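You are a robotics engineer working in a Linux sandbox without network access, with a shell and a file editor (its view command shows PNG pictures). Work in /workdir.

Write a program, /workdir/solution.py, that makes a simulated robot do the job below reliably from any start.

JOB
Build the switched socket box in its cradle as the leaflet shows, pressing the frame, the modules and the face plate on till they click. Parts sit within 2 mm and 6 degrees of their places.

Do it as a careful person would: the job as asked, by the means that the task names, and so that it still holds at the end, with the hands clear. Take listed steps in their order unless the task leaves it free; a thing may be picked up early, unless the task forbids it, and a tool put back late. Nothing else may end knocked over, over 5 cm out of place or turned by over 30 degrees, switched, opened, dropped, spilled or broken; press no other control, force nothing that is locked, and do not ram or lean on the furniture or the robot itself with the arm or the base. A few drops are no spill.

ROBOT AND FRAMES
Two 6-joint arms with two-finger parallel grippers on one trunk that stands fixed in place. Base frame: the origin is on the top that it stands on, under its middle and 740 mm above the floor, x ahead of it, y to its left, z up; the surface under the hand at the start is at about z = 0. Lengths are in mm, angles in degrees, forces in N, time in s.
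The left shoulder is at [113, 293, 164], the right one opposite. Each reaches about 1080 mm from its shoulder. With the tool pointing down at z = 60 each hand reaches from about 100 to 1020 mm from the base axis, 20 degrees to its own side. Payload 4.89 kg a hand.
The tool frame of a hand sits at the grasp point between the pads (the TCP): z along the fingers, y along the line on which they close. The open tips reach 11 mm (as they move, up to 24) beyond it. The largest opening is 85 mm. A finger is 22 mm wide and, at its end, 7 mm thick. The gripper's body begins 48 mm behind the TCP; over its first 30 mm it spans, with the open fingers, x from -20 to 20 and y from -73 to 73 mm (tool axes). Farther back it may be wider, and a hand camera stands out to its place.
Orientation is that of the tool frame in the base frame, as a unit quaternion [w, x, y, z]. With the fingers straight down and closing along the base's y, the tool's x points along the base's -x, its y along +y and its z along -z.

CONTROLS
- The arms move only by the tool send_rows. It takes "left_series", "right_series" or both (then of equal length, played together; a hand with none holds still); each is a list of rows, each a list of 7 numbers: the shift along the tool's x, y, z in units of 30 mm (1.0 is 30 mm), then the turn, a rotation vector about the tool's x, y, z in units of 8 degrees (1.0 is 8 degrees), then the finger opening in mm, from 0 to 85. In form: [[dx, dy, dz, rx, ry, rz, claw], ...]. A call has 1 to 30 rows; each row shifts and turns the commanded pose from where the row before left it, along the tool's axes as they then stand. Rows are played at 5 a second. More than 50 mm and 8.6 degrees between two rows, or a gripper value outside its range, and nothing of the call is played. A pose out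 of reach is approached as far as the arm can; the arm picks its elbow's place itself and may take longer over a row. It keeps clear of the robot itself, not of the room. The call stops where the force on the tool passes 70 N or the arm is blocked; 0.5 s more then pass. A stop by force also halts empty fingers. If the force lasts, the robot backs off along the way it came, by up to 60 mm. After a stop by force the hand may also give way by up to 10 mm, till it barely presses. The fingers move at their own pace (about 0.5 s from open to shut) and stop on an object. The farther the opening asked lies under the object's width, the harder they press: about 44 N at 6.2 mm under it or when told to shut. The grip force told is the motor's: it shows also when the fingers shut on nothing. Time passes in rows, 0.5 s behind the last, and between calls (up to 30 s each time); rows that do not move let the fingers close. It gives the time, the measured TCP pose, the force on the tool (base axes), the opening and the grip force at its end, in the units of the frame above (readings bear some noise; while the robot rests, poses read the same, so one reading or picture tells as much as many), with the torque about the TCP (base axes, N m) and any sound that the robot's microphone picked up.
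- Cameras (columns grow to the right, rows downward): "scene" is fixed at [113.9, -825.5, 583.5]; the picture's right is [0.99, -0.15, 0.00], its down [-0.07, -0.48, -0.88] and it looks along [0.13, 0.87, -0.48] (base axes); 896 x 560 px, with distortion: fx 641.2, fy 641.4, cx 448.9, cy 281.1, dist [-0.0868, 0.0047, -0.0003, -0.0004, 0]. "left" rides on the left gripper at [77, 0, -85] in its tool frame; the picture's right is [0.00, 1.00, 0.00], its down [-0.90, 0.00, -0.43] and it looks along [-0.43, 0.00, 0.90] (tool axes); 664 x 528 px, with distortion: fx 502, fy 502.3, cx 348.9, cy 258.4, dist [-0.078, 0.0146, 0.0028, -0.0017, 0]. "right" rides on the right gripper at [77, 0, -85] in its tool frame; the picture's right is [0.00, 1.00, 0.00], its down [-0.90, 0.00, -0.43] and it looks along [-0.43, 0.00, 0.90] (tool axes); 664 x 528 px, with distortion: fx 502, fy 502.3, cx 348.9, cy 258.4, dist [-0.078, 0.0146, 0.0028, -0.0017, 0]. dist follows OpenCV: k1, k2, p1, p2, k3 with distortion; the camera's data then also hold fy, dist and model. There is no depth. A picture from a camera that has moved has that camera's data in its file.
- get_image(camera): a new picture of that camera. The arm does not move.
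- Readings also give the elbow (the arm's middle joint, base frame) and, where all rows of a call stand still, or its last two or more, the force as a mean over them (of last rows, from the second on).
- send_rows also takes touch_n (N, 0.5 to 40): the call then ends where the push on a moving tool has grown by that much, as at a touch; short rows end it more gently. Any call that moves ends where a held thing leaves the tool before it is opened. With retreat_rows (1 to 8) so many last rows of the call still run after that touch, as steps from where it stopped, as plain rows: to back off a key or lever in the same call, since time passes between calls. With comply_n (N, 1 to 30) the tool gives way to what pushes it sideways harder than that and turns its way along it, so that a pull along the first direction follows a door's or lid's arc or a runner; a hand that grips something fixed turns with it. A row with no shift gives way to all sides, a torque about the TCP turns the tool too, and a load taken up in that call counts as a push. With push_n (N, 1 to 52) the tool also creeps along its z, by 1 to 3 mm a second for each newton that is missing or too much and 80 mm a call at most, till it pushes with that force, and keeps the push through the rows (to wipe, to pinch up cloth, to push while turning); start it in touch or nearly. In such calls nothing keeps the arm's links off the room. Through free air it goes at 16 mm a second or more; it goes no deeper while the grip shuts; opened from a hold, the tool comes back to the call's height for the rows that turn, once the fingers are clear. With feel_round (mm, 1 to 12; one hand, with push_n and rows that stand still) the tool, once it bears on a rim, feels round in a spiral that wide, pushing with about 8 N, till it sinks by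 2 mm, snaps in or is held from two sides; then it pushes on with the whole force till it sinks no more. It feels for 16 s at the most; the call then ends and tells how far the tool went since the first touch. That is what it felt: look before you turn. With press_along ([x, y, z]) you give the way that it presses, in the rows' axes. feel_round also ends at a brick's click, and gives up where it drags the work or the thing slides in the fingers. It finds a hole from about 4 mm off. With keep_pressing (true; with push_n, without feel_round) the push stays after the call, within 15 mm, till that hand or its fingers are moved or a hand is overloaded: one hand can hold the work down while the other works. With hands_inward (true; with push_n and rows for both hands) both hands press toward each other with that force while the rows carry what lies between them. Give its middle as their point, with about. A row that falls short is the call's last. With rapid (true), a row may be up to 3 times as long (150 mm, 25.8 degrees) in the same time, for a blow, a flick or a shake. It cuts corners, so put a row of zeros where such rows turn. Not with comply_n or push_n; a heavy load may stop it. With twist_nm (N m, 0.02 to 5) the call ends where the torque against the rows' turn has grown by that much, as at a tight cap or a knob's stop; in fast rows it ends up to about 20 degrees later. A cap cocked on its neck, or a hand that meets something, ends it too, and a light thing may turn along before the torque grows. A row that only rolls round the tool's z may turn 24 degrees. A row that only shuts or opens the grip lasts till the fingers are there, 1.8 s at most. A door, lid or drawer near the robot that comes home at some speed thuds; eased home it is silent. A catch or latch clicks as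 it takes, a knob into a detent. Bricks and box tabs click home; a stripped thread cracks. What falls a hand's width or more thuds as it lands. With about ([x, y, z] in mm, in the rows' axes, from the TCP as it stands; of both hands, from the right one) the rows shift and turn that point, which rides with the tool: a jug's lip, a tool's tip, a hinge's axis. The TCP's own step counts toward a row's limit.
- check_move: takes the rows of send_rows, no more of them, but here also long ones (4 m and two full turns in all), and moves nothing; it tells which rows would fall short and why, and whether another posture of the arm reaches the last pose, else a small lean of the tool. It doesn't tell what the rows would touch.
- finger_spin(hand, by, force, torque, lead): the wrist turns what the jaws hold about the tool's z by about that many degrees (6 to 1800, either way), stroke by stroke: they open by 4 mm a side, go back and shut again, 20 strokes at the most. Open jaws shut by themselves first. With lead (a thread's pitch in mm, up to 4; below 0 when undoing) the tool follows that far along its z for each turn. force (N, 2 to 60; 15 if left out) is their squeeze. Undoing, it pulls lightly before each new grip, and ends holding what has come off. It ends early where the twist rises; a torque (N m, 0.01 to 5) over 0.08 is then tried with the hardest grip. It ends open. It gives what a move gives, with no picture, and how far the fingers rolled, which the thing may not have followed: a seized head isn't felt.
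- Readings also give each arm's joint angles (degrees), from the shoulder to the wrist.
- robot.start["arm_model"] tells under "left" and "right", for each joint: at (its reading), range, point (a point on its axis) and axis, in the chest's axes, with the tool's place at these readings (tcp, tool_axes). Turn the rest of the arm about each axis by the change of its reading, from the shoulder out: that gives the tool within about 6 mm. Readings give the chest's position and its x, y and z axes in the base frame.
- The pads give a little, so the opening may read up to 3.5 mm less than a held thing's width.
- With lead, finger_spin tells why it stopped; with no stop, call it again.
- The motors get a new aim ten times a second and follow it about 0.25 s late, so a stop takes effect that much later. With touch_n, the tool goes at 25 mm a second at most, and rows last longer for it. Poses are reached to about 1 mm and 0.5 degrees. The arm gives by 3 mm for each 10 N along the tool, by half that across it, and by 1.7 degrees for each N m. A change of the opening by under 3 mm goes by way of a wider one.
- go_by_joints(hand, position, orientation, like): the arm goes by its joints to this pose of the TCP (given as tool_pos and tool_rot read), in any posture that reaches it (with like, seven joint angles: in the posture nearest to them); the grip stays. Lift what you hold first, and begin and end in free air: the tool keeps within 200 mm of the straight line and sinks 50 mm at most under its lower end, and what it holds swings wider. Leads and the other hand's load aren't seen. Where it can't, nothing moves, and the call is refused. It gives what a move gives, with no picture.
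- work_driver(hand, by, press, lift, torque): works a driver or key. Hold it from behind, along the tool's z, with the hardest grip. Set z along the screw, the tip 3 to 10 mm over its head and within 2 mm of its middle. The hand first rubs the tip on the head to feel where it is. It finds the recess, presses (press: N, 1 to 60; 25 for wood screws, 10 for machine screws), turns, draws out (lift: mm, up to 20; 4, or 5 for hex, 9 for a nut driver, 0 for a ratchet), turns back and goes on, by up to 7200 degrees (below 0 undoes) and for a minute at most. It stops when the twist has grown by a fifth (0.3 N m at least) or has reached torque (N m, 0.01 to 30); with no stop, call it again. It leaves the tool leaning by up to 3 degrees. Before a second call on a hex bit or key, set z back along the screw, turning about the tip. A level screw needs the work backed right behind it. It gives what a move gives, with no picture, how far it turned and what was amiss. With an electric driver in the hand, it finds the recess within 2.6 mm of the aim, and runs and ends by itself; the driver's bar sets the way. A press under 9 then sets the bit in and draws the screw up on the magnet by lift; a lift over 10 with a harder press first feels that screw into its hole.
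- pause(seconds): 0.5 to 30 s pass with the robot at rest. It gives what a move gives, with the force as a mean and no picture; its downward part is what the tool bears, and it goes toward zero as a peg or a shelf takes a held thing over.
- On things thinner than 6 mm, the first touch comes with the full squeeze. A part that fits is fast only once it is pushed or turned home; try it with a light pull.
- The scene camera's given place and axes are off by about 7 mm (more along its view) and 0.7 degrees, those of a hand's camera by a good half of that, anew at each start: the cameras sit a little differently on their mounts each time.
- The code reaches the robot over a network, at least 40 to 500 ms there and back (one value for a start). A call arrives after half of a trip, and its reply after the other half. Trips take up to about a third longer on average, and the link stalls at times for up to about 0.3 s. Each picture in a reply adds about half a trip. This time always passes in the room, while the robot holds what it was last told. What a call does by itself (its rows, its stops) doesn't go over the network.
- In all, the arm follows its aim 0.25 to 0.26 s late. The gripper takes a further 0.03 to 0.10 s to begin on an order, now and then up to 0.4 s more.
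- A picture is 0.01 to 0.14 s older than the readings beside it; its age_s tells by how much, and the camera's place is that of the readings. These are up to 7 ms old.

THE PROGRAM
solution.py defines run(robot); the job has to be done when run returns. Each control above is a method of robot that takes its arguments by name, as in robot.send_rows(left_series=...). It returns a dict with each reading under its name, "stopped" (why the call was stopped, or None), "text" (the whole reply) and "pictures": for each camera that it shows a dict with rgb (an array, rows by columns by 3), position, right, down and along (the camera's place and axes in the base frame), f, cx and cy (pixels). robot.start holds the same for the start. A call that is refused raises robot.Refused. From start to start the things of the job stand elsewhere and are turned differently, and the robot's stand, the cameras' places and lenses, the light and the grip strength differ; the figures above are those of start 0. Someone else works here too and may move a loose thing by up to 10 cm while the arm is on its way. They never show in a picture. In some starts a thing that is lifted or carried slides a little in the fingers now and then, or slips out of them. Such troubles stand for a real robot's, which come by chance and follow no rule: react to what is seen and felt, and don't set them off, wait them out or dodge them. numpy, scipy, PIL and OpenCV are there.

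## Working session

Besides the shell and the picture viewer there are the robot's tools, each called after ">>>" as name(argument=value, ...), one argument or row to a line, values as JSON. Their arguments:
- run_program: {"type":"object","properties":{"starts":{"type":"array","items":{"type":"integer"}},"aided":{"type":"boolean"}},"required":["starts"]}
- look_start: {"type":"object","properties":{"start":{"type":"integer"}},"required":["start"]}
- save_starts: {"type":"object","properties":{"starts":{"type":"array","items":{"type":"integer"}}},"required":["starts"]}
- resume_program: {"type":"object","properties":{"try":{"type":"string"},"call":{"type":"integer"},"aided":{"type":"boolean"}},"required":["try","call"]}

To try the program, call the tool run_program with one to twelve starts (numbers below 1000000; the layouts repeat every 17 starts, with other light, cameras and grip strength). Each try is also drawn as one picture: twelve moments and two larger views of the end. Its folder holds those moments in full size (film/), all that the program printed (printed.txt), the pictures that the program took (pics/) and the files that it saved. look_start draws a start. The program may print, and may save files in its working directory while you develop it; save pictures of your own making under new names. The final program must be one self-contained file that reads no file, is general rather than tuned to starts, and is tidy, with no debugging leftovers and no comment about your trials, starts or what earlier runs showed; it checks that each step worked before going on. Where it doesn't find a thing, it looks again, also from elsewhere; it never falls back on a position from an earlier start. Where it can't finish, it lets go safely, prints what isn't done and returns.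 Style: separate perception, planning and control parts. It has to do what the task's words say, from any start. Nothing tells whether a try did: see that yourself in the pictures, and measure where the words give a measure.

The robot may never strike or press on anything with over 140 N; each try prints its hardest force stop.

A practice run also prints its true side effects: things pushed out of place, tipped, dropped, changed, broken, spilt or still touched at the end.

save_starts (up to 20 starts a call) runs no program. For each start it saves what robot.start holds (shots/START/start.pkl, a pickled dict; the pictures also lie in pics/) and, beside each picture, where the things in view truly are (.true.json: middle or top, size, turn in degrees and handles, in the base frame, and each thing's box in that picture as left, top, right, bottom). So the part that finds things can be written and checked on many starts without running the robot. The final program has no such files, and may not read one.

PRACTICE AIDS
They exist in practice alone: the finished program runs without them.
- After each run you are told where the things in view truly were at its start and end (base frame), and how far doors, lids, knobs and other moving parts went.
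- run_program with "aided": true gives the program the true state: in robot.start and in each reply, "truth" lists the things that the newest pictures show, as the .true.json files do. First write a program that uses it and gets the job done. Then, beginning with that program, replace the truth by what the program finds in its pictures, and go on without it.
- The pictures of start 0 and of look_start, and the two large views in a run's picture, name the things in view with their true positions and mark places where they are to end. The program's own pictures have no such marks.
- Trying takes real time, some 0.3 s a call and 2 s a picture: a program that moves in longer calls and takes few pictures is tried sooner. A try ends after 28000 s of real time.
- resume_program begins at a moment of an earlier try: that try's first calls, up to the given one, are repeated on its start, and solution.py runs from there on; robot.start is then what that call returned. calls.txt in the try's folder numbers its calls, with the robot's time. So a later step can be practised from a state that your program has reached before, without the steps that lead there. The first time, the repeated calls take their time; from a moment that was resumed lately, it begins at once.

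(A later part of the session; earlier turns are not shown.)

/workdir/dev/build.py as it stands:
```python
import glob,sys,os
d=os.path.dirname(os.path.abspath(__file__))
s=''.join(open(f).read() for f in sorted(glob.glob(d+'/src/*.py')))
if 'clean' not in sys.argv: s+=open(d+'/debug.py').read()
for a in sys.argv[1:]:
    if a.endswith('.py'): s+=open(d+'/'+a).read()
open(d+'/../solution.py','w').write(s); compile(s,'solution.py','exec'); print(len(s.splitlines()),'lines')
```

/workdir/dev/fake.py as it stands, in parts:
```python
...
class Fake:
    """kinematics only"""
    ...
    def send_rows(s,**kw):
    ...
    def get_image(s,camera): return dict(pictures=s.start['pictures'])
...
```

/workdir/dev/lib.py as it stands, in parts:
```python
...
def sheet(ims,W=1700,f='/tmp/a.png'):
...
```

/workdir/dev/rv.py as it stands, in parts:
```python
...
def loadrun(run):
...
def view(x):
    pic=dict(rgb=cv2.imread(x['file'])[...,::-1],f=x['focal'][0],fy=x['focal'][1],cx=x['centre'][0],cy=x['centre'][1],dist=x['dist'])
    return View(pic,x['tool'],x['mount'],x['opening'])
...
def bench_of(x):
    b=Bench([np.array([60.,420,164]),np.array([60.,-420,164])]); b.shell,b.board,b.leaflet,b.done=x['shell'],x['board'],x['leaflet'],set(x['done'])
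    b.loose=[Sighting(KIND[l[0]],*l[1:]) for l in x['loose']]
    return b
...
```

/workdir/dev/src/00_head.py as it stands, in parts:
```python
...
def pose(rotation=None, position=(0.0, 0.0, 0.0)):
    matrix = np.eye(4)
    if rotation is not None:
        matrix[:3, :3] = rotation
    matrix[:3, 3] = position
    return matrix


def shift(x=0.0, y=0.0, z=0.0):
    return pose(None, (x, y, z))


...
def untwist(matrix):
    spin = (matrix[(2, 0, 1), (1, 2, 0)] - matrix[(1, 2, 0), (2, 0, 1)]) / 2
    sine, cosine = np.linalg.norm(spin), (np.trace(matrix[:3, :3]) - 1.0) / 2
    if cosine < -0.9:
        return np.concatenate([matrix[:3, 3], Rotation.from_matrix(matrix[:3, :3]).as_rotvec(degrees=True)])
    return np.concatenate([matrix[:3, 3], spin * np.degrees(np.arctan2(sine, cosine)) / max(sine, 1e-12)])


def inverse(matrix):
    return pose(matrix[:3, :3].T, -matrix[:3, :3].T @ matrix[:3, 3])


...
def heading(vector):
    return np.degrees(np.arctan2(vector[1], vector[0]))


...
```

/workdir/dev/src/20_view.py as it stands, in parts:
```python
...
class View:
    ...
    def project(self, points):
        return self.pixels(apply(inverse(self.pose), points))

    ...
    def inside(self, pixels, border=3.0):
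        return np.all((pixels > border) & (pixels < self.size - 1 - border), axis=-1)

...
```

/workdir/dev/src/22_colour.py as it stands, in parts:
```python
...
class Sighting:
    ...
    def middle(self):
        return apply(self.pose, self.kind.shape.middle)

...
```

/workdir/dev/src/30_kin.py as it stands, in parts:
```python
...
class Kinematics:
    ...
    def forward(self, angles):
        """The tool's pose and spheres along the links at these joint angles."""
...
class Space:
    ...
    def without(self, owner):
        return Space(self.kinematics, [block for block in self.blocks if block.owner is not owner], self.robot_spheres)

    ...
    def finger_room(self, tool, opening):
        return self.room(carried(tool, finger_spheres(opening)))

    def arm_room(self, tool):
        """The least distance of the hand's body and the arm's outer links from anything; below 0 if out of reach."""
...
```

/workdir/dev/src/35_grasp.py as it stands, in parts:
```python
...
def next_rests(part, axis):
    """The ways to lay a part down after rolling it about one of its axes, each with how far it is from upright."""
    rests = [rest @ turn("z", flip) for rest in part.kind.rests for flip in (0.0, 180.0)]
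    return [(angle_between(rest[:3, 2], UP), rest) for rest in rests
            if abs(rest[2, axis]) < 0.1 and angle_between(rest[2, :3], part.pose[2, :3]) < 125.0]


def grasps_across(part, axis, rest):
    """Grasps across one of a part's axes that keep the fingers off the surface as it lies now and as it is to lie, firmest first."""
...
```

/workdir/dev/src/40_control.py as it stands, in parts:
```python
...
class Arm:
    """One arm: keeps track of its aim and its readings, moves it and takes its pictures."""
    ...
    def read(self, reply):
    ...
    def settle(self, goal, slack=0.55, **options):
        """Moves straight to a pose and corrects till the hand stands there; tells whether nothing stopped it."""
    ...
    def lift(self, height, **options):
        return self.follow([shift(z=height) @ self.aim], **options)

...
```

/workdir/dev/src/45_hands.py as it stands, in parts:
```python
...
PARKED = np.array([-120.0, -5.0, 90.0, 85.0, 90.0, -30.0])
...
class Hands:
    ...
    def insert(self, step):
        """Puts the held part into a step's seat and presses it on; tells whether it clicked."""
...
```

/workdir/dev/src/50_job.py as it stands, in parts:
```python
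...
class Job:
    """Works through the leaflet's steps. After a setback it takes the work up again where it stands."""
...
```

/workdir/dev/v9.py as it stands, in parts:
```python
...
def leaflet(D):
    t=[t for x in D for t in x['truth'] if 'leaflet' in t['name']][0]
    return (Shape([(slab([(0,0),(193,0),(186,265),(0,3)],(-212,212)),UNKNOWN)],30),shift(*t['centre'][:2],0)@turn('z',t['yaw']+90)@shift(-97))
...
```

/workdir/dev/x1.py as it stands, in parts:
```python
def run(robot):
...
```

```bash
cd /workdir/dev; cat >> fake.py <<'EOF'
def restore(run,n):
    R=loadrun(run); x=R[n]; start=int(run.split('start')[1])%17
    r=Fake(start); j=Job(r); h=j.hands
    if h.arm.side!=x['side']: h.arm,h.other=h.other,h.arm
    for a,t in ((h.arm,x['tool']),(h.other,h.other.kinematics.forward(PARKED)[0])):
        r.tool[a.side]=t; a.read(r.send_rows()); a.aim=a.tool; a.mount=x['mount']; a.calibrated=True
    b=bench_of(x); j.bench.__dict__.update({k:getattr(b,k) for k in ('shell','board','leaflet','done','loose')})
    return r,j,R
EOF
cat > /tmp/t1.py <<'EOF'
import sys; sys.path.insert(0,'/workdir/dev')
from fake import *
r,j,R=restore('013_start108',292); b=j.bench; h=j.hands
for p in b.loose: print(p.kind.name,p.middle,round(p.tilt),p.edges,p.colours,p.share,p.failures)
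print(b.leaflet[:3,3],heading(b.leaflet[:3,0]))
part=[p for p in b.loose if abs(p.middle[0]-467)<5][0]
for arm in (h.arm,h.other):
  space=h.space(arm).without(part)
  for axis in (1,0,2):
    print(arm.side,'axis',axis,part.pose[2,axis])
    if axis==2 or abs(part.pose[2,axis])>.6: continue
    for tilt,rest in next_rests(part,axis):
        gs=grasps_across(part,axis,rest)
        print('  rest',round(tilt),rest[2,:3],len(gs))
        for g in gs:
            t=part.pose@g.pose
            print('      ',t[:3,2],t[:3,0],[round(space.arm_room(t@shift(z=-k)),1) for k in (0,12,26,45)],[round(space.finger_room(t,o),1) for o in (g.width,g.width+7)])
EOF
python3 /tmp/t1.py | head -90
```

```text
outlet [529.6  371.73  13.44] 0 0.32768697552588666 0.4070416144604953 1.0 0
face plate [ 380.3  -416.23   16.03] 0 0.524309481753301 0.8487250749454942 1.0 0
outlet [ 201.23 -306.68   13.48] 0 0.9093358798234789 0.8908722310126582 1.0 0
cord entry [ 134.75 -341.53    8.88] 0 0.40523228600274935 0.5186973601463704 0.5410526315789473 0
outlet [278.1   21.76  22.67] 0 0.8102394184283216 0.8945181359109221 1.0 0
switch [ 466.63 -234.14   10.35] 83 0.5731006452872761 0.5542461202660424 0.5040247678018576 0
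[493. -64.   0.] -1.5000000000000002
right axis 1 -0.00041215178953959514
  rest 0 [0. 0. 1.] 18
       [-0.62  0.24 -0.75] [-0.7   0.27  0.67] [-41.8, -41.6, -42.2, -41.8] [-14.6, -15.7]
       [-0.62  0.24 -0.75] [ 0.7  -0.27 -0.67] [-41.8, -41.6, -42.2, -41.8] [-14.6, -15.7]
       [-0.68  0.26 -0.69] [-0.64  0.25  0.73] [-51.3, -49.3, -48.5, -52.8] [-18.6, -19.7]
       [-0.68  0.26 -0.69] [ 0.64 -0.25 -0.73] [-51.3, -49.3, -48.5, -52.8] [-18.6, -19.7]
       [-0.49  0.19 -0.85] [-0.79  0.31  0.53] [-33.3, -31.2, -28.8, -25.4] [-6.7, -7.6]
       [-0.49  0.19 -0.85] [ 0.79 -0.31 -0.53] [-34.2, -32.1, -29.6, -26.3] [-6.7, -7.6]
       [-0.73  0.28 -0.62] [-0.58  0.22  0.78] [-52.7, -52.5, -55.9, -69.8] [-22.3, -23.5]
       [-0.73  0.28 -0.62] [ 0.58 -0.22 -0.78] [-52.7, -52.5, -55.9, -69.8] [-22.3, -23.5]
       [-0.42  0.16 -0.89] [-0.83  0.32  0.45] [-35.1, -33.1, -30.8, -27.6] [-1.9, -2.7]
       [-0.42  0.16 -0.89] [ 0.83 -0.32 -0.45] [-36.4, -34.6, -32.5, -29.6] [-1.9, -2.7]
       [-0.56  0.21 -0.8 ] [-0.75  0.29  0.6 ] [-30.2, -27.9, -26.8, -26.7] [-12.6, -13.6]
       [-0.56  0.21 -0.8 ] [ 0.75 -0.29 -0.6 ] [-31.8, -29.4, -26.8, -26.7] [-12.6, -13.6]
       [-0.35  0.13 -0.93] [-0.87  0.33  0.37] [-24.9, -21.9, -18.4, -13.7] [1.1, 0.4]
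       [-0.35  0.13 -0.93] [ 0.87 -0.33 -0.37] [-38.1, -36.6, -34.9, -32.6] [1.1, 0.4]
       [-0.78  0.3  -0.55] [-0.51  0.2   0.84] [-56.0, -61.3, -72.3, -87.1] [-27.3, -28.6]
       [-0.78  0.3  -0.55] [ 0.51 -0.2  -0.84] [-56.0, -61.3, -72.3, -100.0] [-27.3, -28.6]
       [-0.82  0.32 -0.47] [-0.44  0.17  0.88] [-64.1, -74.0, -85.5, -101.1] [-31.0, -32.4]
       [-0.82  0.32 -0.47] [ 0.44 -0.17 -0.88] [-100.0, -100.0, -100.0, -100.0] [-31.0, -32.4]
  rest 0 [0. 0. 1.] 18
       [-0.62  0.24 -0.75] [-0.7   0.27  0.67] [-41.8, -41.6, -42.2, -41.8] [-14.6, -15.7]
       [-0.62  0.24 -0.75] [ 0.7  -0.27 -0.67] [-41.8, -41.6, -42.2, -41.8] [-14.6, -15.7]
       [-0.68  0.26 -0.69] [-0.64  0.25  0.73] [-51.3, -49.3, -48.5, -52.8] [-18.6, -19.7]
       [-0.68  0.26 -0.69] [ 0.64 -0.25 -0.73] [-51.3, -49.3, -48.5, -52.8] [-18.6, -19.7]
       [-0.49  0.19 -0.85] [-0.79  0.31  0.53] [-33.3, -31.2, -28.8, -25.4] [-6.7, -7.6]
       [-0.49  0.19 -0.85] [ 0.79 -0.31 -0.53] [-34.2, -32.1, -29.6, -26.3] [-6.7, -7.6]
       [-0.73  0.28 -0.62] [-0.58  0.22  0.78] [-52.7, -52.5, -55.9, -69.8] [-22.3, -23.5]
       [-0.73  0.28 -0.62] [ 0.58 -0.22 -0.78] [-52.7, -52.5, -55.9, -69.8] [-22.3, -23.5]
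       [-0.42  0.16 -0.89] [-0.83  0.32  0.45] [-35.1, -33.1, -30.8, -27.6] [-1.9, -2.7]
       [-0.42  0.16 -0.89] [ 0.83 -0.32 -0.45] [-36.4, -34.6, -32.5, -29.6] [-1.9, -2.7]
       [-0.56  0.21 -0.8 ] [-0.75  0.29  0.6 ] [-30.2, -27.9, -26.8, -26.7] [-12.6, -13.6]
       [-0.56  0.21 -0.8 ] [ 0.75 -0.29 -0.6 ] [-31.8, -29.4, -26.8, -26.7] [-12.6, -13.6]
       [-0.35  0.13 -0.93] [-0.87  0.33  0.37] [-24.9, -21.9, -18.4, -13.7] [1.1, 0.4]
       [-0.35  0.13 -0.93] [ 0.87 -0.33 -0.37] [-38.1, -36.6, -34.9, -32.6] [1.1, 0.4]
       [-0.78  0.3  -0.55] [-0.51  0.2   0.84] [-56.0, -61.3, -72.3, -87.1] [-27.3, -28.6]
       [-0.78  0.3  -0.55] [ 0.51 -0.2  -0.84] [-56.0, -61.3, -72.3, -100.0] [-27.3, -28.6]
       [-0.82  0.32 -0.47] [-0.44  0.17  0.88] [-64.1, -74.0, -85.5, -101.1] [-31.0, -32.4]
       [-0.82  0.32 -0.47] [ 0.44 -0.17 -0.88] [-100.0, -100.0, -100.0, -100.0] [-31.0, -32.4]
  rest 83 [-0.99  0.    0.12] 18
       [-0.  0. -1.] [-0.93  0.36  0.  ] [19.9, 26.8, 34.8, 40.0] [-2.4, -2.7]
       [-0.  0. -1.] [ 0.93 -0.36 -0.  ] [-5.8, 1.1, 9.1, 20.0] [-2.4, -2.7]
       [ 0.08 -0.03 -1.  ] [-0.93  0.36 -0.09] [26.8, 34.4, 40.0, 40.0] [-4.7, -4.9]
       [ 0.08 -0.03 -1.  ] [ 0.93 -0.36  0.09] [3.1, 10.8, 19.7, 31.8] [-4.7, -4.9]
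       [-0.08  0.03 -1.  ] [-0.93  0.36  0.09] [8.8, 14.9, 21.9, 31.4] [-2.3, -2.7]
       [-0.08  0.03 -1.  ] [ 0.93 -0.36 -0.09] [-16.9, -10.9, -3.8, 5.7] [-2.3, -2.7]
       [ 0.16 -0.06 -0.99] [-0.92  0.35 -0.17] [29.6, 37.9, 40.0, 40.0] [-6.3, -6.5]
       [ 0.16 -0.06 -0.99] [ 0.92 -0.35  0.17] [12.5, 20.8, 30.6, 40.0] [-6.3, -6.5]
       [-0.16  0.06 -0.98] [-0.92  0.35  0.18] [0.1, 5.3, 11.3, 19.5] [0.5, -0.1]
       [-0.16  0.06 -0.98] [ 0.92 -0.35 -0.18] [-25.5, -20.3, -14.3, -6.1] [0.5, -0.1]
       [ 0.24 -0.09 -0.97] [-0.9   0.35 -0.26] [34.3, 40.0, 40.0, 40.0] [-5.6, -5.7]
       [ 0.24 -0.09 -0.97] [ 0.9  -0.35  0.26] [23.9, 33.0, 40.0, 40.0] [-5.6, -5.7]
       [-0.24  0.09 -0.97] [-0.9   0.35  0.26] [-9.3, -5.1, -0.2, 6.5] [1.9, 1.9]
       [-0.24  0.09 -0.97] [ 0.9  -0.35 -0.26] [-34.6, -30.4, -25.4, -18.7] [1.9, 1.9]
       [ 0.32 -0.12 -0.94] [-0.88  0.34 -0.34] [38.6, 40.0, 40.0, 40.0] [-4.8, -4.9]
       [ 0.32 -0.12 -0.94] [ 0.88 -0.34  0.34] [35.1, 40.0, 40.0, 40.0] [-4.8, -4.9]
       [-0.32  0.12 -0.94] [-0.88  0.34  0.34] [-21.2, -17.9, -14.1, -8.9] [2.2, 1.5]
       [-0.32  0.12 -0.94] [ 0.88 -0.34 -0.34] [-38.9, -37.5, -35.9, -33.7] [2.2, 1.5]
  rest 180 [ 0.  0. -1.] 18
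       [ 0.51 -0.2  -0.84] [-0.78  0.3  -0.55] [14.5, 17.7, 22.3, 33.6] [2.9, 3.8]
       [ 0.51 -0.2  -0.84] [ 0.78 -0.3   0.55] [39.1, 40.0, 40.0, 40.0] [2.9, 3.8]
       [ 0.44 -0.17 -0.88] [-0.82  0.32 -0.47] [26.3, 29.3, 35.4, 40.0] [2.7, 3.6]
       [ 0.44 -0.17 -0.88] [ 0.82 -0.32  0.47] [40.0, 40.0, 40.0, 40.0] [2.7, 3.6]
       [ 0.87 -0.33 -0.37] [-0.35  0.13 -0.93] [-39.6, -35.2, -30.0, -24.9] [0.1, 0.4]
       [ 0.87 -0.33 -0.37] [ 0.35 -0.13  0.93] [-35.5, -29.8, -23.4, -21.6] [0.1, 0.4]
       [ 0.64 -0.25 -0.73] [-0.68  0.26 -0.69] [-4.6, -6.8, -3.7, 6.1] [3.5, 4.2]
       [ 0.64 -0.25 -0.73] [ 0.68 -0.26  0.69] [17.4, 17.6, 20.9, 30.9] [3.5, 4.2]
       [ 0.58 -0.22 -0.78] [-0.73  0.28 -0.62] [3.9, 5.8, 9.2, 19.8] [3.2, 4.0]
       [ 0.58 -0.22 -0.78] [ 0.73 -0.28  0.62] [28.3, 29.6, 34.3, 40.0] [3.2, 4.0]
       [ 0.83 -0.32 -0.45] [-0.42  0.16 -0.89] [-28.1, -25.2, -25.5, -19.6] [2.4, 2.9]
       [ 0.83 -0.32 -0.45] [ 0.42 -0.16  0.89] [-14.2, -23.9, -26.0, -27.8] [2.4, 2.9]
       [ 0.7  -0.27 -0.67] [-0.62  0.24 -0.75] [-8.6, -15.7, -14.9, -7.8] [3.8, 4.5]
       [ 0.7  -0.27 -0.67] [ 0.62 -0.24  0.75] [5.9, 6.0, 7.4, 16.9] [3.8, 4.5]
       [ 0.79 -0.31 -0.53] [-0.49  0.19 -0.85] [-24.6, -21.9, -21.9, -20.1] [3.3, 3.9]
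       [ 0.79 -0.31 -0.53] [ 0.49 -0.19  0.85] [-11.9, -17.8, -18.7, -12.8] [3.3, 3.9]
       [ 0.75 -0.29 -0.6 ] [-0.56  0.21 -0.8 ] [-16.3, -18.1, -21.3, -22.8] [3.5, 4.1]
       [ 0.75 -0.29 -0.6 ] [ 0.56 -0.21  0.8 ] [-4.4, -6.0, -6.2, 2.2] [3.5, 4.1]
  rest 180 [ 0. -0. -1.] 18
       [ 0.51 -0.2  -0.84] [-0.78  0.3  -0.55] [14.5, 17.7, 22.3, 33.6] [2.9, 3.8]
       [ 0.51 -0.2  -0.84] [ 0.78 -0.3   0.55] [39.1, 40.0, 40.0, 40.0] [2.9, 3.8]
       [ 0.44 -0.17 -0.88] [-0.82  0.32 -0.47] [26.3, 29.3, 35.4, 40.0] [2.7, 3.6]
       [ 0.44 -0.17 -0.88] [ 0.82 -0.32  0.47] [40.0, 40.0, 40.0, 40.0] [2.7, 3.6]
       [ 0.87 -0.33 -0.37] [-0.35  0.13 -0.93] [-39.6, -35.2, -30.0, -24.9] [0.1, 0.4]Traceback (most recent call last):
  File "/tmp/t1.py", line 17, in <module>
    print('      ',t[:3,2],t[:3,0],[round(space.arm_room(t@shift(z=-k)),1) for k in (0,12,26,45)],[round(space.finger_room(t,o),1) for o in (g.width,g.width+7)])
    ~~~~~^^^^^^^^^^^^^^^^^^^^^^^^^^^^^^^^^^^^^^^^^^^^^^^^^^^^^^^^^^^^^^^^^^^^^^^^^^^^^^^^^^^^^^^^^^^^^^^^^^^^^^^^^^^^^^^^^^^^^^^^^^^^^^^^^^^^^^^^^^^^^^^^^^^^^^^^
BrokenPipeError: [Errno 32] Broken pipe
```

```bash
cd /workdir/dev; W=170 ./L 013_start113 118 186 | grep -v shell; cat x1.py; cat ../runs/014_start113/printed.txt | head -40
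```

```text
 118 176 examined [V115 V118] <entry [143. 53. 9.] t0 c0.84 e0.72 s1.0 I>h35.8 T[ 0. -0.3 -0.2] yaw-144 tilt0
 118 176 pick <entry [143. 53. 9.] t0 c0.84 e0.72 s1.0 I> G(w9 g23 [-0. 0. 33.])
 121 189 part V121 True <entry [143. 53. 9.] t0 c0.78 e0.71 s1.0> h35.7 T[ 0.1 -0.3 -0.4] yaw-144 tilt0
 127 197 hold V127 q0.46/0.75 in tool [-2. -0.1 24.5] pitch1.0 h35.6 T[ 0.9 0.4 -1. ] yaw-144 tilt0
 127 197 picked True right 8.8
 127 197 insert 2
 130 202 hold V130 q0.67/0.69 in tool [-2. -0.1 24.5] pitch1.0 h-89.6 T[ 0.2 -0.8 -0.4] yaw91 tilt1
 132 204 hold V132 q0.60/0.67 in tool [-2. -0.1 24.5] pitch1.0 h-89.5 T[-0.1 -0.8 -1.1] yaw91 tilt2
 133 206 lined (0.0, 0.0) [-0.1 0.2 22.2 0. -0.2 0.1]
 134 208 ! row 6 (right) [] [206.8, -0.9, 68.9] [-0.2, 0.1, 0.1] 8.5
 136 209 hold V136 q0.61/0.62 in tool [-2. -0.1 24.5] pitch1.0 h-90.0 T[-0.5 -1. -0.9] yaw90 tilt1
 136 209 lined (0.0, 0.0) [ 0.5 -0.1 21. 0. -0.2 -0.4]
 137 211 ! row 6 (right) [] [206.4, -0.5, 69.3] [0.4, 0.3, 0.8] 8.5
 140 214 hold V140 q0.66/0.66 in tool [-2. -0.1 24.5] pitch1.0 h-89.5 T[-0.3 -0.2 -1.1] yaw91 tilt2
 140 214 lined (0.0, 0.9) [-0.1 1.1 20.8 0. 0.3 0.1]
 141 216 ! row 5 (right) [] [207.9, -0.9, 70.6] [0.1, 0.4, 0.5] 8.5
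 143 217 hold V143 q0.67/0.69 in tool [-2. -0.1 24.5] pitch1.0 h-90.0 T[ 0. -0.7 -0.7] yaw90 tilt1
 146 221 lined (0.0, -0.9) [ 0.3 -0.8 21.9 0. -0.4 -0. ]
 147 223 ! row 6 (right) [] [205.9, -0.7, 69.2] [-0.1, -0.4, 0.8] 8.5
 149 224 hold V149 q0.68/0.69 in tool [-2. -0.1 24.5] pitch1.0 h-89.6 T[-0.6 -0.5 -1.1] yaw91 tilt1
 152 228 lined (0.9, 0.0) [ 0.3 0.5 21.7 -0. 0.2 0.1]
 153 230 ! row 6 (right) [] [206.9, -1.3, 69.4] [0.0, -0.6, -0.8] 8.5
 156 232 hold V156 q0.69/0.69 in tool [-2. -0.1 24.5] pitch1.0 h-89.6 T[-0.4 -0.5 -1.2] yaw91 tilt1
 158 235 lined (-0.9, 0.0) [-1.1 -0.1 20.8 0. -0.2 -0. ]
 159 237 ! row 5 (right) [] [206.5, 0.4, 70.4] [0.1, -0.2, -0.4] 8.5
 162 239 hold V162 q0.64/0.64 in tool [-2. -0.1 24.5] pitch1.0 h-89.6 T[-0.5 -0.6 -1.3] yaw91 tilt1
 163 241 lined (0.0, 1.7) [ 0.2 1.9 21.5 -0. -0.3 0. ]
 164 243 ! row 6 (right) [] [207.8, -0.3, 70.3] [0.1, -1.1, 0.1] 8.5
 167 245 hold V167 q0.70/0.71 in tool [-2. -0.1 24.5] pitch1.0 h-89.6 T[ 0.2 -0.7 -0.6] yaw90 tilt1
 167 245 lined (0.0, -1.7) [ 0.2 -1.4 21.3 0.1 -0.4 -0. ]
 168 248 ! row 6 (right) [] [205.7, -0.4, 69.6] [0.7, -0.5, -1.0] 8.5
 170 249 hold V170 q0.68/0.71 in tool [-2. -0.1 24.5] pitch1.0 h-89.6 T[ 0.1 -0.5 -1. ] yaw90 tilt1
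 172 252 lined (1.7, 0.0) [ 2.1 -0.2 21. -0.4 -0.3 0.2]
 173 253 ! row 6 (right) [] [206.8, -2.8, 69.4] [-0.4, 0.1, 0.5] 8.5
 176 256 hold V176 q0.68/0.70 in tool [-2. -0.1 24.5] pitch1.0 h-90.1 T[-0.6 -1. -1.2] yaw90 tilt1
 180 261 lined (-1.7, 0.0) [-1.5 -0.5 21.6 -0.2 0. 0. ]
 181 262 ! row 5 (right) [] [205.6, 0.2, 70.3] [-0.7, -1.2, 0.7] 8.5
 182 264 SETBACK Setback('the entry does not go into its place')
 183 265 lay_down P[0. 0. 0.] h0.0
 186 268 hold V186 q0.64/0.65 in tool [-2.1 -0.1 24.5] pitch1.0 h-99.7 T[-0.7 -1.2 -1.2] yaw80 tilt1

def run(robot):
    np.set_printoptions(precision=1, suppress=True)
    class A(Arm):
        def __init__(s):
            s.robot, s.side, s.snaps = robot, 'right', 0
            s.read(robot.start); s.aim, s.claw = s.tool, 0.0
    a = A(); T0 = a.tool; print(T0[:3, 3])
    for dx, dy in ((0, 0), (0, 1), (0, -1), (1, 0), (-1, 0)):
        a.settle(shift(dx, dy, 0) @ T0, 0.4)
        print('==', dx, dy, a.tool[:3, 3] - T0[:3, 3])
        a.lift(-3.0)
        for i in range(12):
            a.lift(-1.0, rest=3)
            print('  ', a.tool[:3, 3] - T0[:3, 3], a.force, a.opening)
            if a.force[2] > 17: break
        a.follow([T0], step=3.0)
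        o = robot.get_image(camera='right'); print([(t['centre'], t['tilt']) for t in o['truth'] if 'shell' in t['name']])
[206.8  -1.1  77. ]
== 0 0 [0. 0. 0.]
   [ 0.   0.  -4.2] [-0.7  0.6  0.3] 8.7
   [-0.2  0.1 -5. ] [ 0.3 -0.8  1. ] 8.7
   [-0.2  0.  -6. ] [ 0.8 -0.1  0.6] 8.7
   [ 0.   0.1 -7.1] [ 0.7 -0.2  0.1] 8.7
   [ 0.   0.2 -7.2] [-0.8 -0.2  2.2] 8.7
   [ 0.1  0.1 -7.3] [-1.2 -1.6  5.2] 8.7
   [ 0.1  0.1 -7.4] [-1.7 -1.5  7.5] 8.7
   [ 0.2  0.  -7.6] [-1.7 -2.2 10.5] 8.7
   [-0.1 -0.5 -8.1] [-2.9 -4.1 13. ] 8.7
   [-0.1 -0.6 -8.4] [-1.9 -7.6 14.1] 8.7
   [ -0.1  -0.7 -13.3] [-0.9 -2.6  2. ] 8.7
   [  0.1  -0.7 -14.2] [-0.3 -3.9  2.3] 8.7
[([235.0, 25.0, 27.0], 0)]
== 0 1 [ 0.2  1.2 -0.2]
   [ 0.2  2.  -3.7] [ 0.4  0.4 -0.7] 8.7
   [ 0.2  2.3 -4.9] [-0.2  0.1 -1. ] 8.7
   [ 0.3  1.1 -5.7] [-0.3  0.1 -0.2] 8.7
   [ 0.3  1.1 -5.9] [-0.1  0.3  2.6] 8.7
   [ 0.3  1.  -6.1] [-0.6 -1.6  5. ] 8.7
   [ 0.3  1.2 -6.2] [-0.1 -4.6  6. ] 8.7
   [ 0.4  0.9 -6.7] [-1.6 -3.5 10.7] 8.7
   [ 0.6  0.9 -6.9] [-4.6 -5.5 12.4] 8.7
   [ 0.5  0.8 -7.1] [-2.1 -7.2 14.4] 8.7
   [ 0.4  0.7 -7.4] [-2.7 -8.1 16.4] 8.7
   [ 0.3  0.6 -7.6] [-2.7 -7.5 18.9] 8.7
[([236.0, 26.0, 27.0], 0)]
== 0 -1 [ 0.5 -1.4 -0.2]
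   [ 0.6 -1.2 -4.1] [-0.9  0.3  0.1] 8.7
   [ 0.4 -1.5 -5.4] [ 0.5 -0.2 -0.5] 8.7
   [ 0.6 -1.6 -6.5] [-0.6  0.6  0. ] 8.7
   [ 0.3 -1.4 -7.3] [-1.4 -0.2  0. ] 8.7
   [ 0.5 -1.2 -8.2] [-0.6  0.4  0.1] 8.7
   [ 0.5 -1.2 -8.2] [-0.5 -0.8  0.1] 8.7
   [ 0.4 -1.4 -9.4] [ 0.6  0.2 -0.8] 8.7
   [  0.6  -1.5 -10.1] [-2.6 -0.2  0.2] 8.7
   [  0.4  -1.4 -11. ] [-0.6 -0.5  0.1] 8.7
   [  0.4  -1.1 -12.7] [0.4 0.2 0.5] 8.7
   [  0.4  -1.1 -13.6] [-0.3  0.4 -1. ] 8.7
```

```bash
cd /workdir/dev; cat > x1.py <<'EOF'

def run(robot):
    np.set_printoptions(precision=1, suppress=True)
    class A(Arm):
        def __init__(s):
            s.robot, s.side, s.snaps = robot, 'right', 0
            s.read(robot.start); s.aim, s.claw = s.tool, 0.0
        def read(s, reply):
            s.reply = reply; Arm.read(s, reply)
    a = A(); T0 = a.tool; print(T0[:3, 3])
    def rep(tag):
        print('  ', tag, untwist(inverse(T0) @ a.tool)[3:], a.tool[:3, 3] - T0[:3, 3], a.force, a.opening, 't%.0f' % a.reply['clock'], str(a.stopped)[:150])
    for mode in ('feel', 'comply'):
      for dx, dy in ((0, 0), (0, 1), (1, 1), (0, -3), (-1.5, 0)):
        a.settle(shift(dx, dy, 0) @ T0, 0.4)
        print('==', mode, dx, dy, a.tool[:3, 3] - T0[:3, 3])
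        a.lift(-12.0, step=2.0, touch_n=5.0); rep('touch')
        if mode == 'feel':
            a.read(robot.send_rows(right_series=[[0, 0, 0, 0, 0, 0, 0.0]] * 5, push_n=10.0, feel_round=2.5)); rep('feel')
            if dx == dy == 0: print(a.reply['text'][:700])
        else:
            a.read(robot.send_rows(right_series=[[0, 0, 0, 0, 0, 0, 0.0]] * 15, push_n=12.0, comply_n=1.5)); rep('comply')
        a.aim = a.tool
        a.lift(T0[2, 3] - a.tool[2, 3], step=3.0); a.settle(T0)
        o = robot.get_image(camera='right'); print([(t['centre'], t['tilt']) for t in o['truth'] if 'shell' in t['name'] or 'entry' in t['name']])
EOF
python3 build.py clean x1.py
```

```text
1964 lines
```

>>> resume_program(
  try="013_start113",
  call=133,
  aided=true,
)

```text
start 113: the program ran to its end; ended at 338 s after 84 calls; force stops 0; side effects: sb entry0 is still touched; picture: runs/015_start113/film.png
truly, at the start (base frame, mm): green terminal block middle [394.0, 13.0, 13.0], turned -130.0 degrees; black cord entry middle [143.0, 53.0, 9.0], turned -144.0 degrees; black cord entry middle [320.0, 20.0, 18.0], turned 109.0 degrees; grey mounting frame middle [305.0, 215.0, 23.0], turned -90.0 degrees; outlet module middle [139.0, -86.0, 10.0], turned -14.0 degrees; red switch module middle [373.0, 79.0, 24.0], turned -103.0 degrees; red switch module middle [270.0, -275.0, 15.0], turned 91.0 degrees; outlet module middle [300.0, 91.0, 23.0], turned -14.0 degrees; face plate middle [337.0, -131.0, 17.0], turned 78.0 degrees; socket leaflet middle [552.0, -41.0, 133.0], turned -86.0 degrees; blue lead plug middle [493.0, -430.0, 8.0], turned 179.0 degrees; blue connector middle [490.0, -470.0, 7.0], turned 180.0 degrees; green lead plug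 middle [473.0, -510.0, 8.0], turned 180.0 degrees; green connector middle [470.0, -550.0, 7.0], turned 169.0 degrees; black lead plug middle [533.0, -615.0, 8.0], turned 180.0 degrees; black connector middle [530.0, -655.0, 7.0], turned 169.0 degrees
truly, at the end (base frame, mm): green terminal block middle [236.0, 27.0, 20.0], turned -90.0 degrees; black cord entry middle [207.0, -1.0, 54.0], turned 91.0 degrees; black cord entry middle [206.0, 54.0, 30.0], turned 90.0 degrees; grey mounting frame middle [305.0, 217.0, 23.0], turned -90.0 degrees; outlet module middle [139.0, -86.0, 10.0], turned -14.0 degrees; red switch module middle [373.0, 81.0, 24.0], turned -103.0 degrees; red switch module middle [270.0, -275.0, 15.0], turned 91.0 degrees; outlet module middle [300.0, 93.0, 23.0], turned -14.0 degrees; face plate middle [337.0, -129.0, 17.0], turned 78.0 degrees; socket back shell middle [235.0, 27.0, 27.0], turned -90.0 degrees; socket work board middle [280.0, 27.0, 10.0], turned -90.0 degrees; socket leaflet middle [552.0, -41.0, 133.0], turned -86.0 degrees
0.3  0. ] [-0.4 -0.1 -8.2] [1.  0.  0.3] 8.7 t269 stopped in row 7 (right hand): the force on the tool changed by as much as was asked; the commanded pose now lies on the row's line, as far along as t
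   feel [ 0.  -0.2 -0. ] [ -0.2   1.2 -23.1] [ 0.5 -1.   1.6] 8.7 t272 stopped in row 5 (right hand): it sank and bears again, or is held from two sides; the commanded pose is now the measured one
[([207.0, -1.0, 54.0], 0), ([207.0, 56.0, 30.0], 0), ([235.0, 27.0, 27.0], 0)]
== comply 0 0 [ 0.3 -0.2  0.4]
   touch [ 0.  -0.2 -0. ] [ 0.1 -0.4 -7.5] [0.  0.6 0. ] 8.7 t278 stopped in row 6 (right hand): the force on the tool changed by as much as was asked; the commanded pose now lies on the row's line, as far along as t
   comply [-0.1 -0.1 -0. ] [  0.2  -0.2 -23.6] [-1.7  1.  14.6] 8.7 t282 None
[([207.0, -1.0, 53.0], 0), ([206.0, 54.0, 30.0], 0), ([235.0, 27.0, 27.0], 0)]
== comply 0 1 [0.1 1.1 0.5]
   touch [-0.   0.3  0. ] [ 0.1  1.  -7.2] [0.4 1.  0.6] 8.7 t292 stopped in row 6 (right hand): the force on the tool changed by as much as was asked; the commanded pose now lies on the row's line, as far along as t
   comply [-0.2  0.2  0.2] [ -0.5   0.4 -23.7] [ 0.5  0.4 11.4] 8.7 t295 None
[([207.0, -1.0, 53.0], 1), ([206.0, 54.0, 30.0], 0), ([235.0, 27.0, 27.0], 0)]
== comply 1 1 [1.  0.9 0.4]
   touch [-0.   0.2  0. ] [ 0.9  1.6 -5.4] [-0.5 -0.4  0.8] 8.7 t306 stopped in row 5 (right hand): the force on the tool changed by as much as was asked; the commanded pose now lies on the row's line, as far along as t
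   comply [-0.1  0.7  0.2] [ 0.8  1.7 -5.7] [ 0.6 -0.4 13. ] 8.7 t310 None
[([207.0, -1.0, 53.0], 1), ([206.0, 55.0, 30.0], 0), ([235.0, 27.0, 27.0], 0)]
== comply 0 -3 [-0.6 -2.5 -0.2]
   touch [-0.2 -0.4  0.2] [ 0.1 -2.7 -6. ] [0.1 0.6 0.5] 8.7 t319 stopped in row 5 (right hand): the force on the tool changed by as much as was asked; the commanded pose now lies on the row's line, as far along as t
   comply [-0.3 -0.2  0.2] [-0.4 -2.  -7.2] [-0.7  2.  11.3] 8.7 t323 None
[([207.0, -1.0, 54.0], 1), ([206.0, 54.0, 30.0], 0), ([235.0, 27.0, 27.0], 0)]
== comply -1.5 0 [-1.2 -0.2  0.4]
   touch [-0.2  0.1  0.2] [-1.1  0.9 -7.2] [ 0.  -0.1  0.3] 8.7 t331 stopped in row 5 (right hand): the force on the tool changed by as much as was asked; the commanded pose now lies on the row's line, as far along as t
   comply [-0.2  0.1  0.2] [ -1.1   0.5 -23.5] [-0.8 -1.3 10.8] 8.7 t335 None
[([207.0, -1.0, 54.0], 1), ([206.0, 54.0, 30.0], 0), ([235.0, 27.0, 27.0], 0)]
```

```bash
cd /workdir/dev; head -32 ../runs/015_start113/printed.txt | sed 's/the force on the tool changed by as much.*//; s/; the commanded.*//' | cut -c1-260
```

```text
[206.8  -1.1  77. ]
== feel 0 0 [0. 0. 0.]
   touch [0. 0. 0.] [-0.1  0.  -6.8] [-0.7 -0.2 -0.4] 8.7 t205 stopped in row 6 (right hand): 
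   feel [-0.1 -0.6 -0. ] [ -1.3  -1.1 -23.5] [0.4 0.3 1.2] 8.7 t210 stopped in row 5 (right hand): it sank and bears again, or is held from two sides
clock: 210.5
left_tool_pos: [-50.4, 879.1, 377.8]
left_tool_rot: [0.001, 0.707, -0.707, 0.001]
left_contact_force: [-0.1, 0.6, 0.7]
left_mean force: [0.02, 0.05, 0.0]
left_wrist_torque: [0.0, -0.02, 0.0]
left_opening: 85.2
left_grasp_force: 0.1
left_joint angles: [-120.0, -5.1, 0.0, 90.3, 85.2, 90.1, -30.0]
left_elbow: [86.9, 390.2, 585.3]
right_tool_pos: [205.5, -2.2, 53.5]
right_tool_rot: [-0.001, 0.705, 0.709, 0.004]
right_contact_force: [0.4, 0.3, 1.2]
right_mean force: [-0.85, -1.19, 6.21]
right_wrist_torque: [-0.03, -0.01, 0.0]
right_opening: 8.7
right_grasp_force: 25.6
right_joint angles: [53.1, 7.6, 0.0, 130.2, 138.2, 89.9, 142.9]
right_elbow: [88.1, -369.6, 585.1]
right joints allow
[([207.0, -1.0, 53.0], 1), ([206.0, 54.0, 30.0], 0), ([235.0, 25.0, 27.0], 0)]
== feel 0 1 [0. 1. 0.]
   touch [-0.1 -0.1  0.2] [-0.4  1.2 -5.9] [-0.1  0.5  1.3] 8.7 t224 stopped in row 5 (right hand): 
   feel [-0.2 -0.5  0.2] [ -1.    1.3 -23.3] [-0.3 -1.3  1.4] 8.7 t229 stopped in row 5 (right hand): it sank and bears again, or is held from two sides
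[([207.0, -2.0, 53.0], 1), ([206.0, 56.0, 30.0], 0), ([235.0, 28.0, 27.0], 0)]
== feel 1 1 [0.9 0.6 0.5]
   touch [-0.2 -0.   0.2] [ 0.7  0.6 -4.9] [ 0.2 -0.1  0.9] 8.7 t238 stopped in row 4 (right hand): 
   feel [-0.5 -0.  -0. ] [ -1.3   0.1 -23.2] [ 1.4 -0.2  1.7] 8.7 t244 stopped in row 5 (right hand): it sank and bears again, or is held from two sides
```

```bash
cd /workdir/dev; sed -n 33,42p ../runs/015_start113/printed.txt | sed 's/the force on the tool changed by as much.*//; s/; the commanded.*//' | cut -c1-200;  W=200 ./L 013_start113 355 415; python3 rv.py 013_start113 $(./L 013_start113 355 392 | grep -E 'examined|part V' | grep -o 'V[0-9]*' | tr -d V | tail -6)
```

```text
[([207.0, -1.0, 53.0], 1), ([206.0, 55.0, 30.0], 0), ([235.0, 27.0, 27.0], 0)]
== feel 0 -3 [ 0.  -2.6 -0.2]
   touch [0.1 0.1 0. ] [ 0.1 -2.1 -6.3] [ 0.4 -0.6 -0.5] 8.7 t252 stopped in row 5 (right hand): 
   feel [ 0.  -0.2 -0. ] [ -1.1  -0.6 -23.2] [ 0.3 -0.1  1.3] 8.7 t258 stopped in row 5 (right hand): it sank and bears again, or is held from two sides
[([207.0, -1.0, 53.0], 1), ([206.0, 55.0, 30.0], 0), ([235.0, 27.0, 27.0], 0)]
== feel -1.5 0 [-1.  -0.3  0.3]
   touch [-0.   0.3  0. ] [-0.4 -0.1 -8.2] [1.  0.  0.3] 8.7 t269 stopped in row 7 (right hand): 
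   feel [ 0.  -0.2 -0. ] [ -0.2   1.2 -23.1] [ 0.5 -1.   1.6] 8.7 t272 stopped in row 5 (right hand): it sank and bears again, or is held from two sides
[([207.0, -1.0, 54.0], 0), ([207.0, 56.0, 30.0], 0), ([235.0, 27.0, 27.0], 0)]
== comply 0 0 [ 0.3 -0.2  0.4]
 356 519 part V356 True <outlet [140. -86. 10.] t83 c0.84 e0.66 s1.0> h-11.7 T[ 0.5 -0.4 0.1] yaw-14 tilt84
 361 526 hold V361 q0.77/0.78 in tool [-8.8 -0.1 14.1] pitch83.2 h-12.8 T[ 0.1 0.4 -0.7] yaw-18 tilt85
 361 526 picked True right 39.9
 361 526 lay_down P[13.6 0. 8.4] z[-1. 0. 0.1] h0.0
 365 531 hold V365 q0.23/0.23 in tool [-8.8 -0.1 14.1] pitch83.2 h-40.7 T[ 0. -0.6 -0.1] yaw-47 tilt85
 367 535 ! row 5 (right) [] [98.1, -9.9, 24.3] [-0.3, 0.5, 0.9] 39.9
 367 535 let_go 16.0
 369 537 inspect <outlet [105. -15. 10.] t83 c0.50 e0.50 s1.0>
 375 545 examined [V372 V375]
 375 545 inspect <outlet [223. -45. 22.] t0 c0.28 e0.25 s0.6>
 381 558 examined [V378 V381]
 381 558 inspect <outlet [104. -17. 10.] t83 c0.58 e0.53 s0.8>
 387 569 examined [V384 V387] <outlet [105. -15. 10.] t84 c0.68 e0.57 s1.0 I>h-39.2 T[ 0.2 0.8 -0.2] yaw-40 tilt84
 387 569 pick <outlet [105. -15. 10.] t84 c0.68 e0.57 s1.0 I> G(w40 g54 [13. 0. 24.] rest[1. 0. 0.])
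 390 581 part V390 False <outlet [105. -16. 10.] t84 c0.16 e0.13 s1.0> h-39.2 T[ 0.2 0.8 -0.2] yaw-40 tilt84
 390 581 SETBACK Setback('the outlet no longer lies where it was seen')
 390 581 fetch 7
 390 581 inspect <outlet [105. -15. 10.] t84 c0.68 e0.57 s1.0>
 396 589 examined [V393 V396] <outlet [105. -15. 11.] t84 c0.45 e0.45 s1.0 I>h-38.6 T[-0.5 0.6 0.5] yaw-40 tilt84
 396 589 pick <outlet [105. -15. 11.] t84 c0.45 e0.45 s1.0 I> G(w40 g54 [13. 0. 24.] rest[1. 0. 0.])
 400 602 part V400 False <outlet [105. -16. 11.] t84 c0.24 e0.17 s1.0> h-38.6 T[-0.5 0.6 0.5] yaw-40 tilt84
 400 602 SETBACK Setback('the outlet no longer lies where it was seen')
 401 604 fetch 7
 401 604 inspect <outlet [105. -15. 11.] t84 c0.45 e0.45 s1.0>
 407 611 examined [V404 V407] <outlet [105. -16. 10.] t84 c0.47 e0.46 s1.0 I>h-38.4 T[-0.1 0.5 0.1] yaw-40 tilt84
 407 611 pick <outlet [105. -16. 10.] t84 c0.47 e0.46 s1.0 I> G(w40 g54 [13. 0. 24.] rest[1. 0. 0.])
 412 625 part V412 False <outlet [105. -16. 10.] t84 c0.19 e0.14 s1.0> h-38.4 T[-0.1 0.5 0.1] yaw-40 tilt84
 412 625 SETBACK Setback('the outlet no longer lies where it was seen')
 412 625 fetch 7
 412 625 inspect <outlet [105. -16. 10.] t84 c0.47 e0.46 s1.0>
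```

View /tmp/a.png

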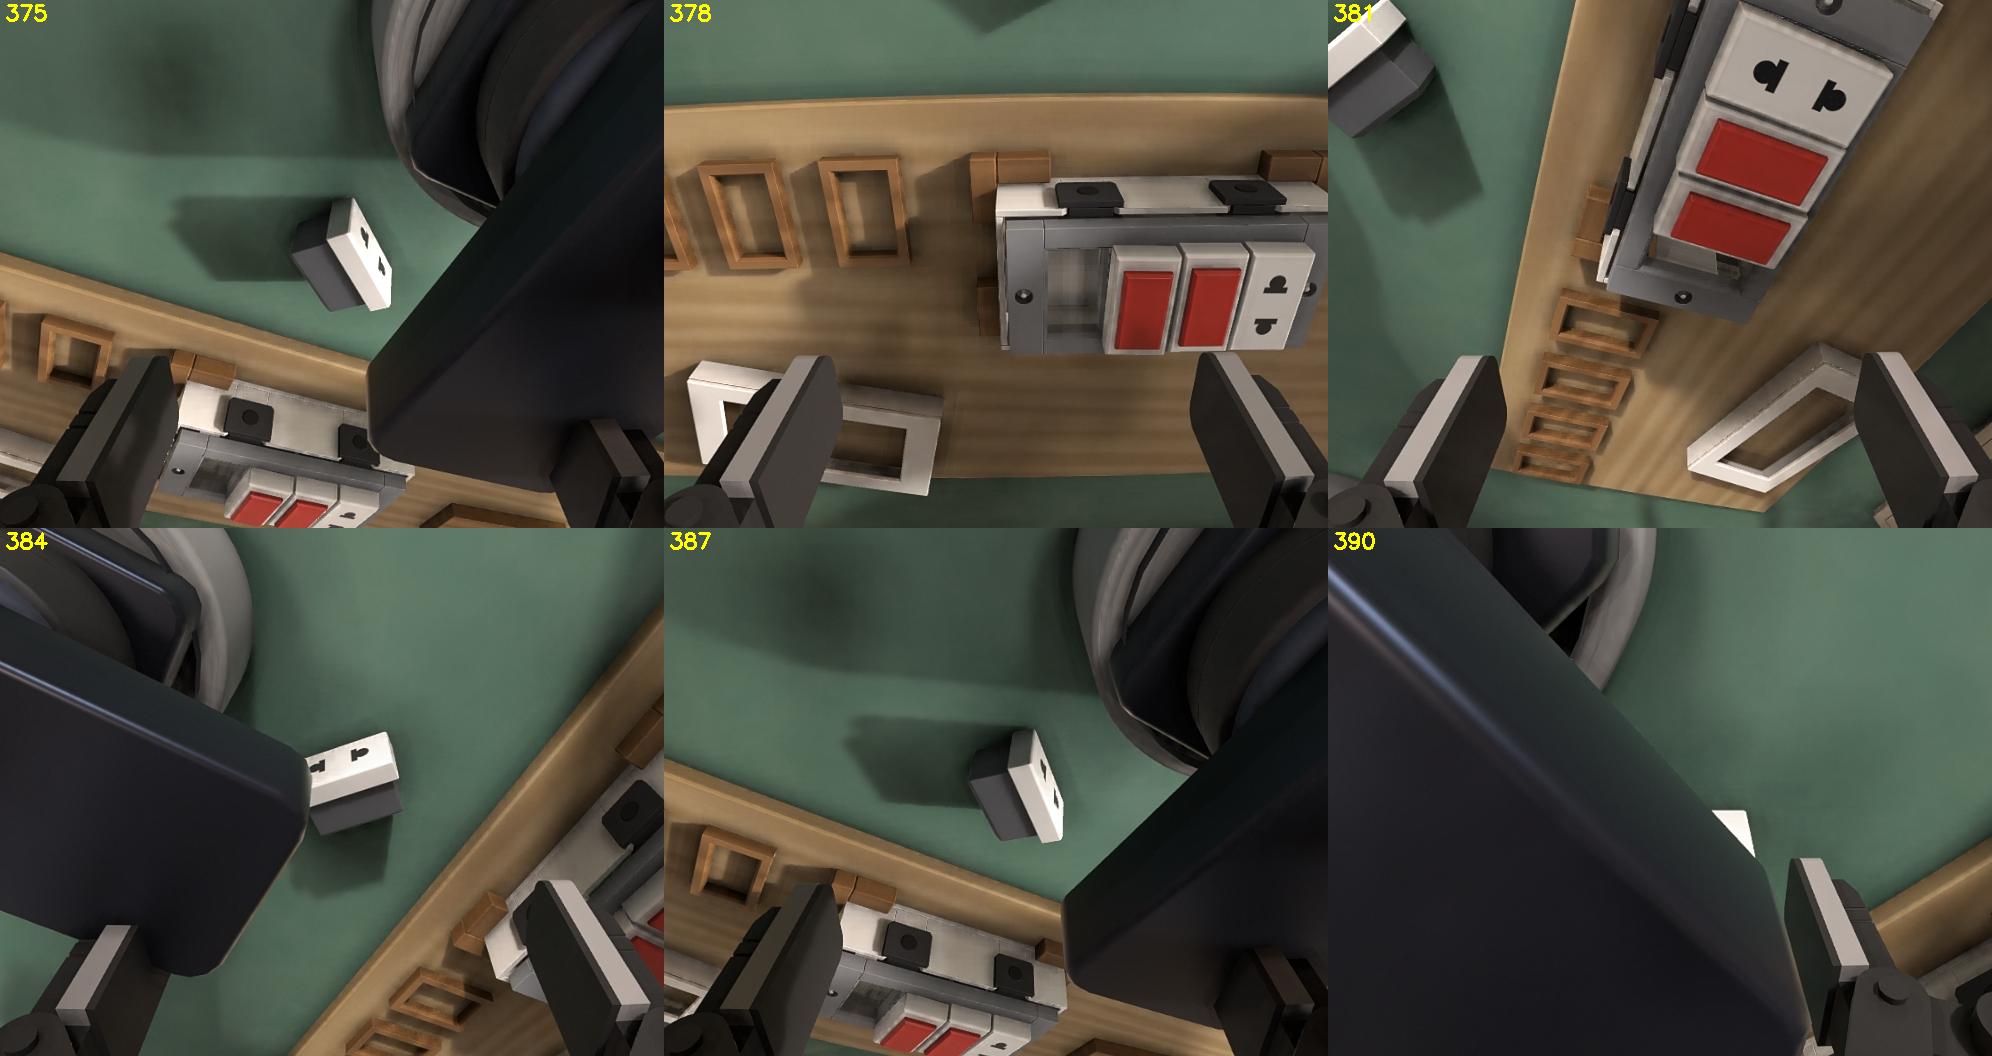

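```bash
cd /workdir/dev; cat > /tmp/t2.py <<'EOF'
import sys; sys.path.insert(0,'/workdir/dev')
from rv import *
R=loadrun('013_start113')
ns=[n for n in R if n<50]
ims=[]
for n in ns:
    v=view(R[n]); p=v.project(np.array([60,0,60.]))
    if v.inside(p): print(n,v.origin); ims.append(v.rgb.astype(np.uint8))
im=cv2.imread('/workdir/start0/pics/000_scene.png')[...,::-1]
ims.append(cv2.resize(im[130:400,200:560],None,fx=2.2,fy=2.2,interpolation=cv2.INTER_CUBIC))
sheet(ims,W=1500)
EOF
python3 /tmp/t2.py
```

```text
41 [ 65.83  -1.41 421.16]
```

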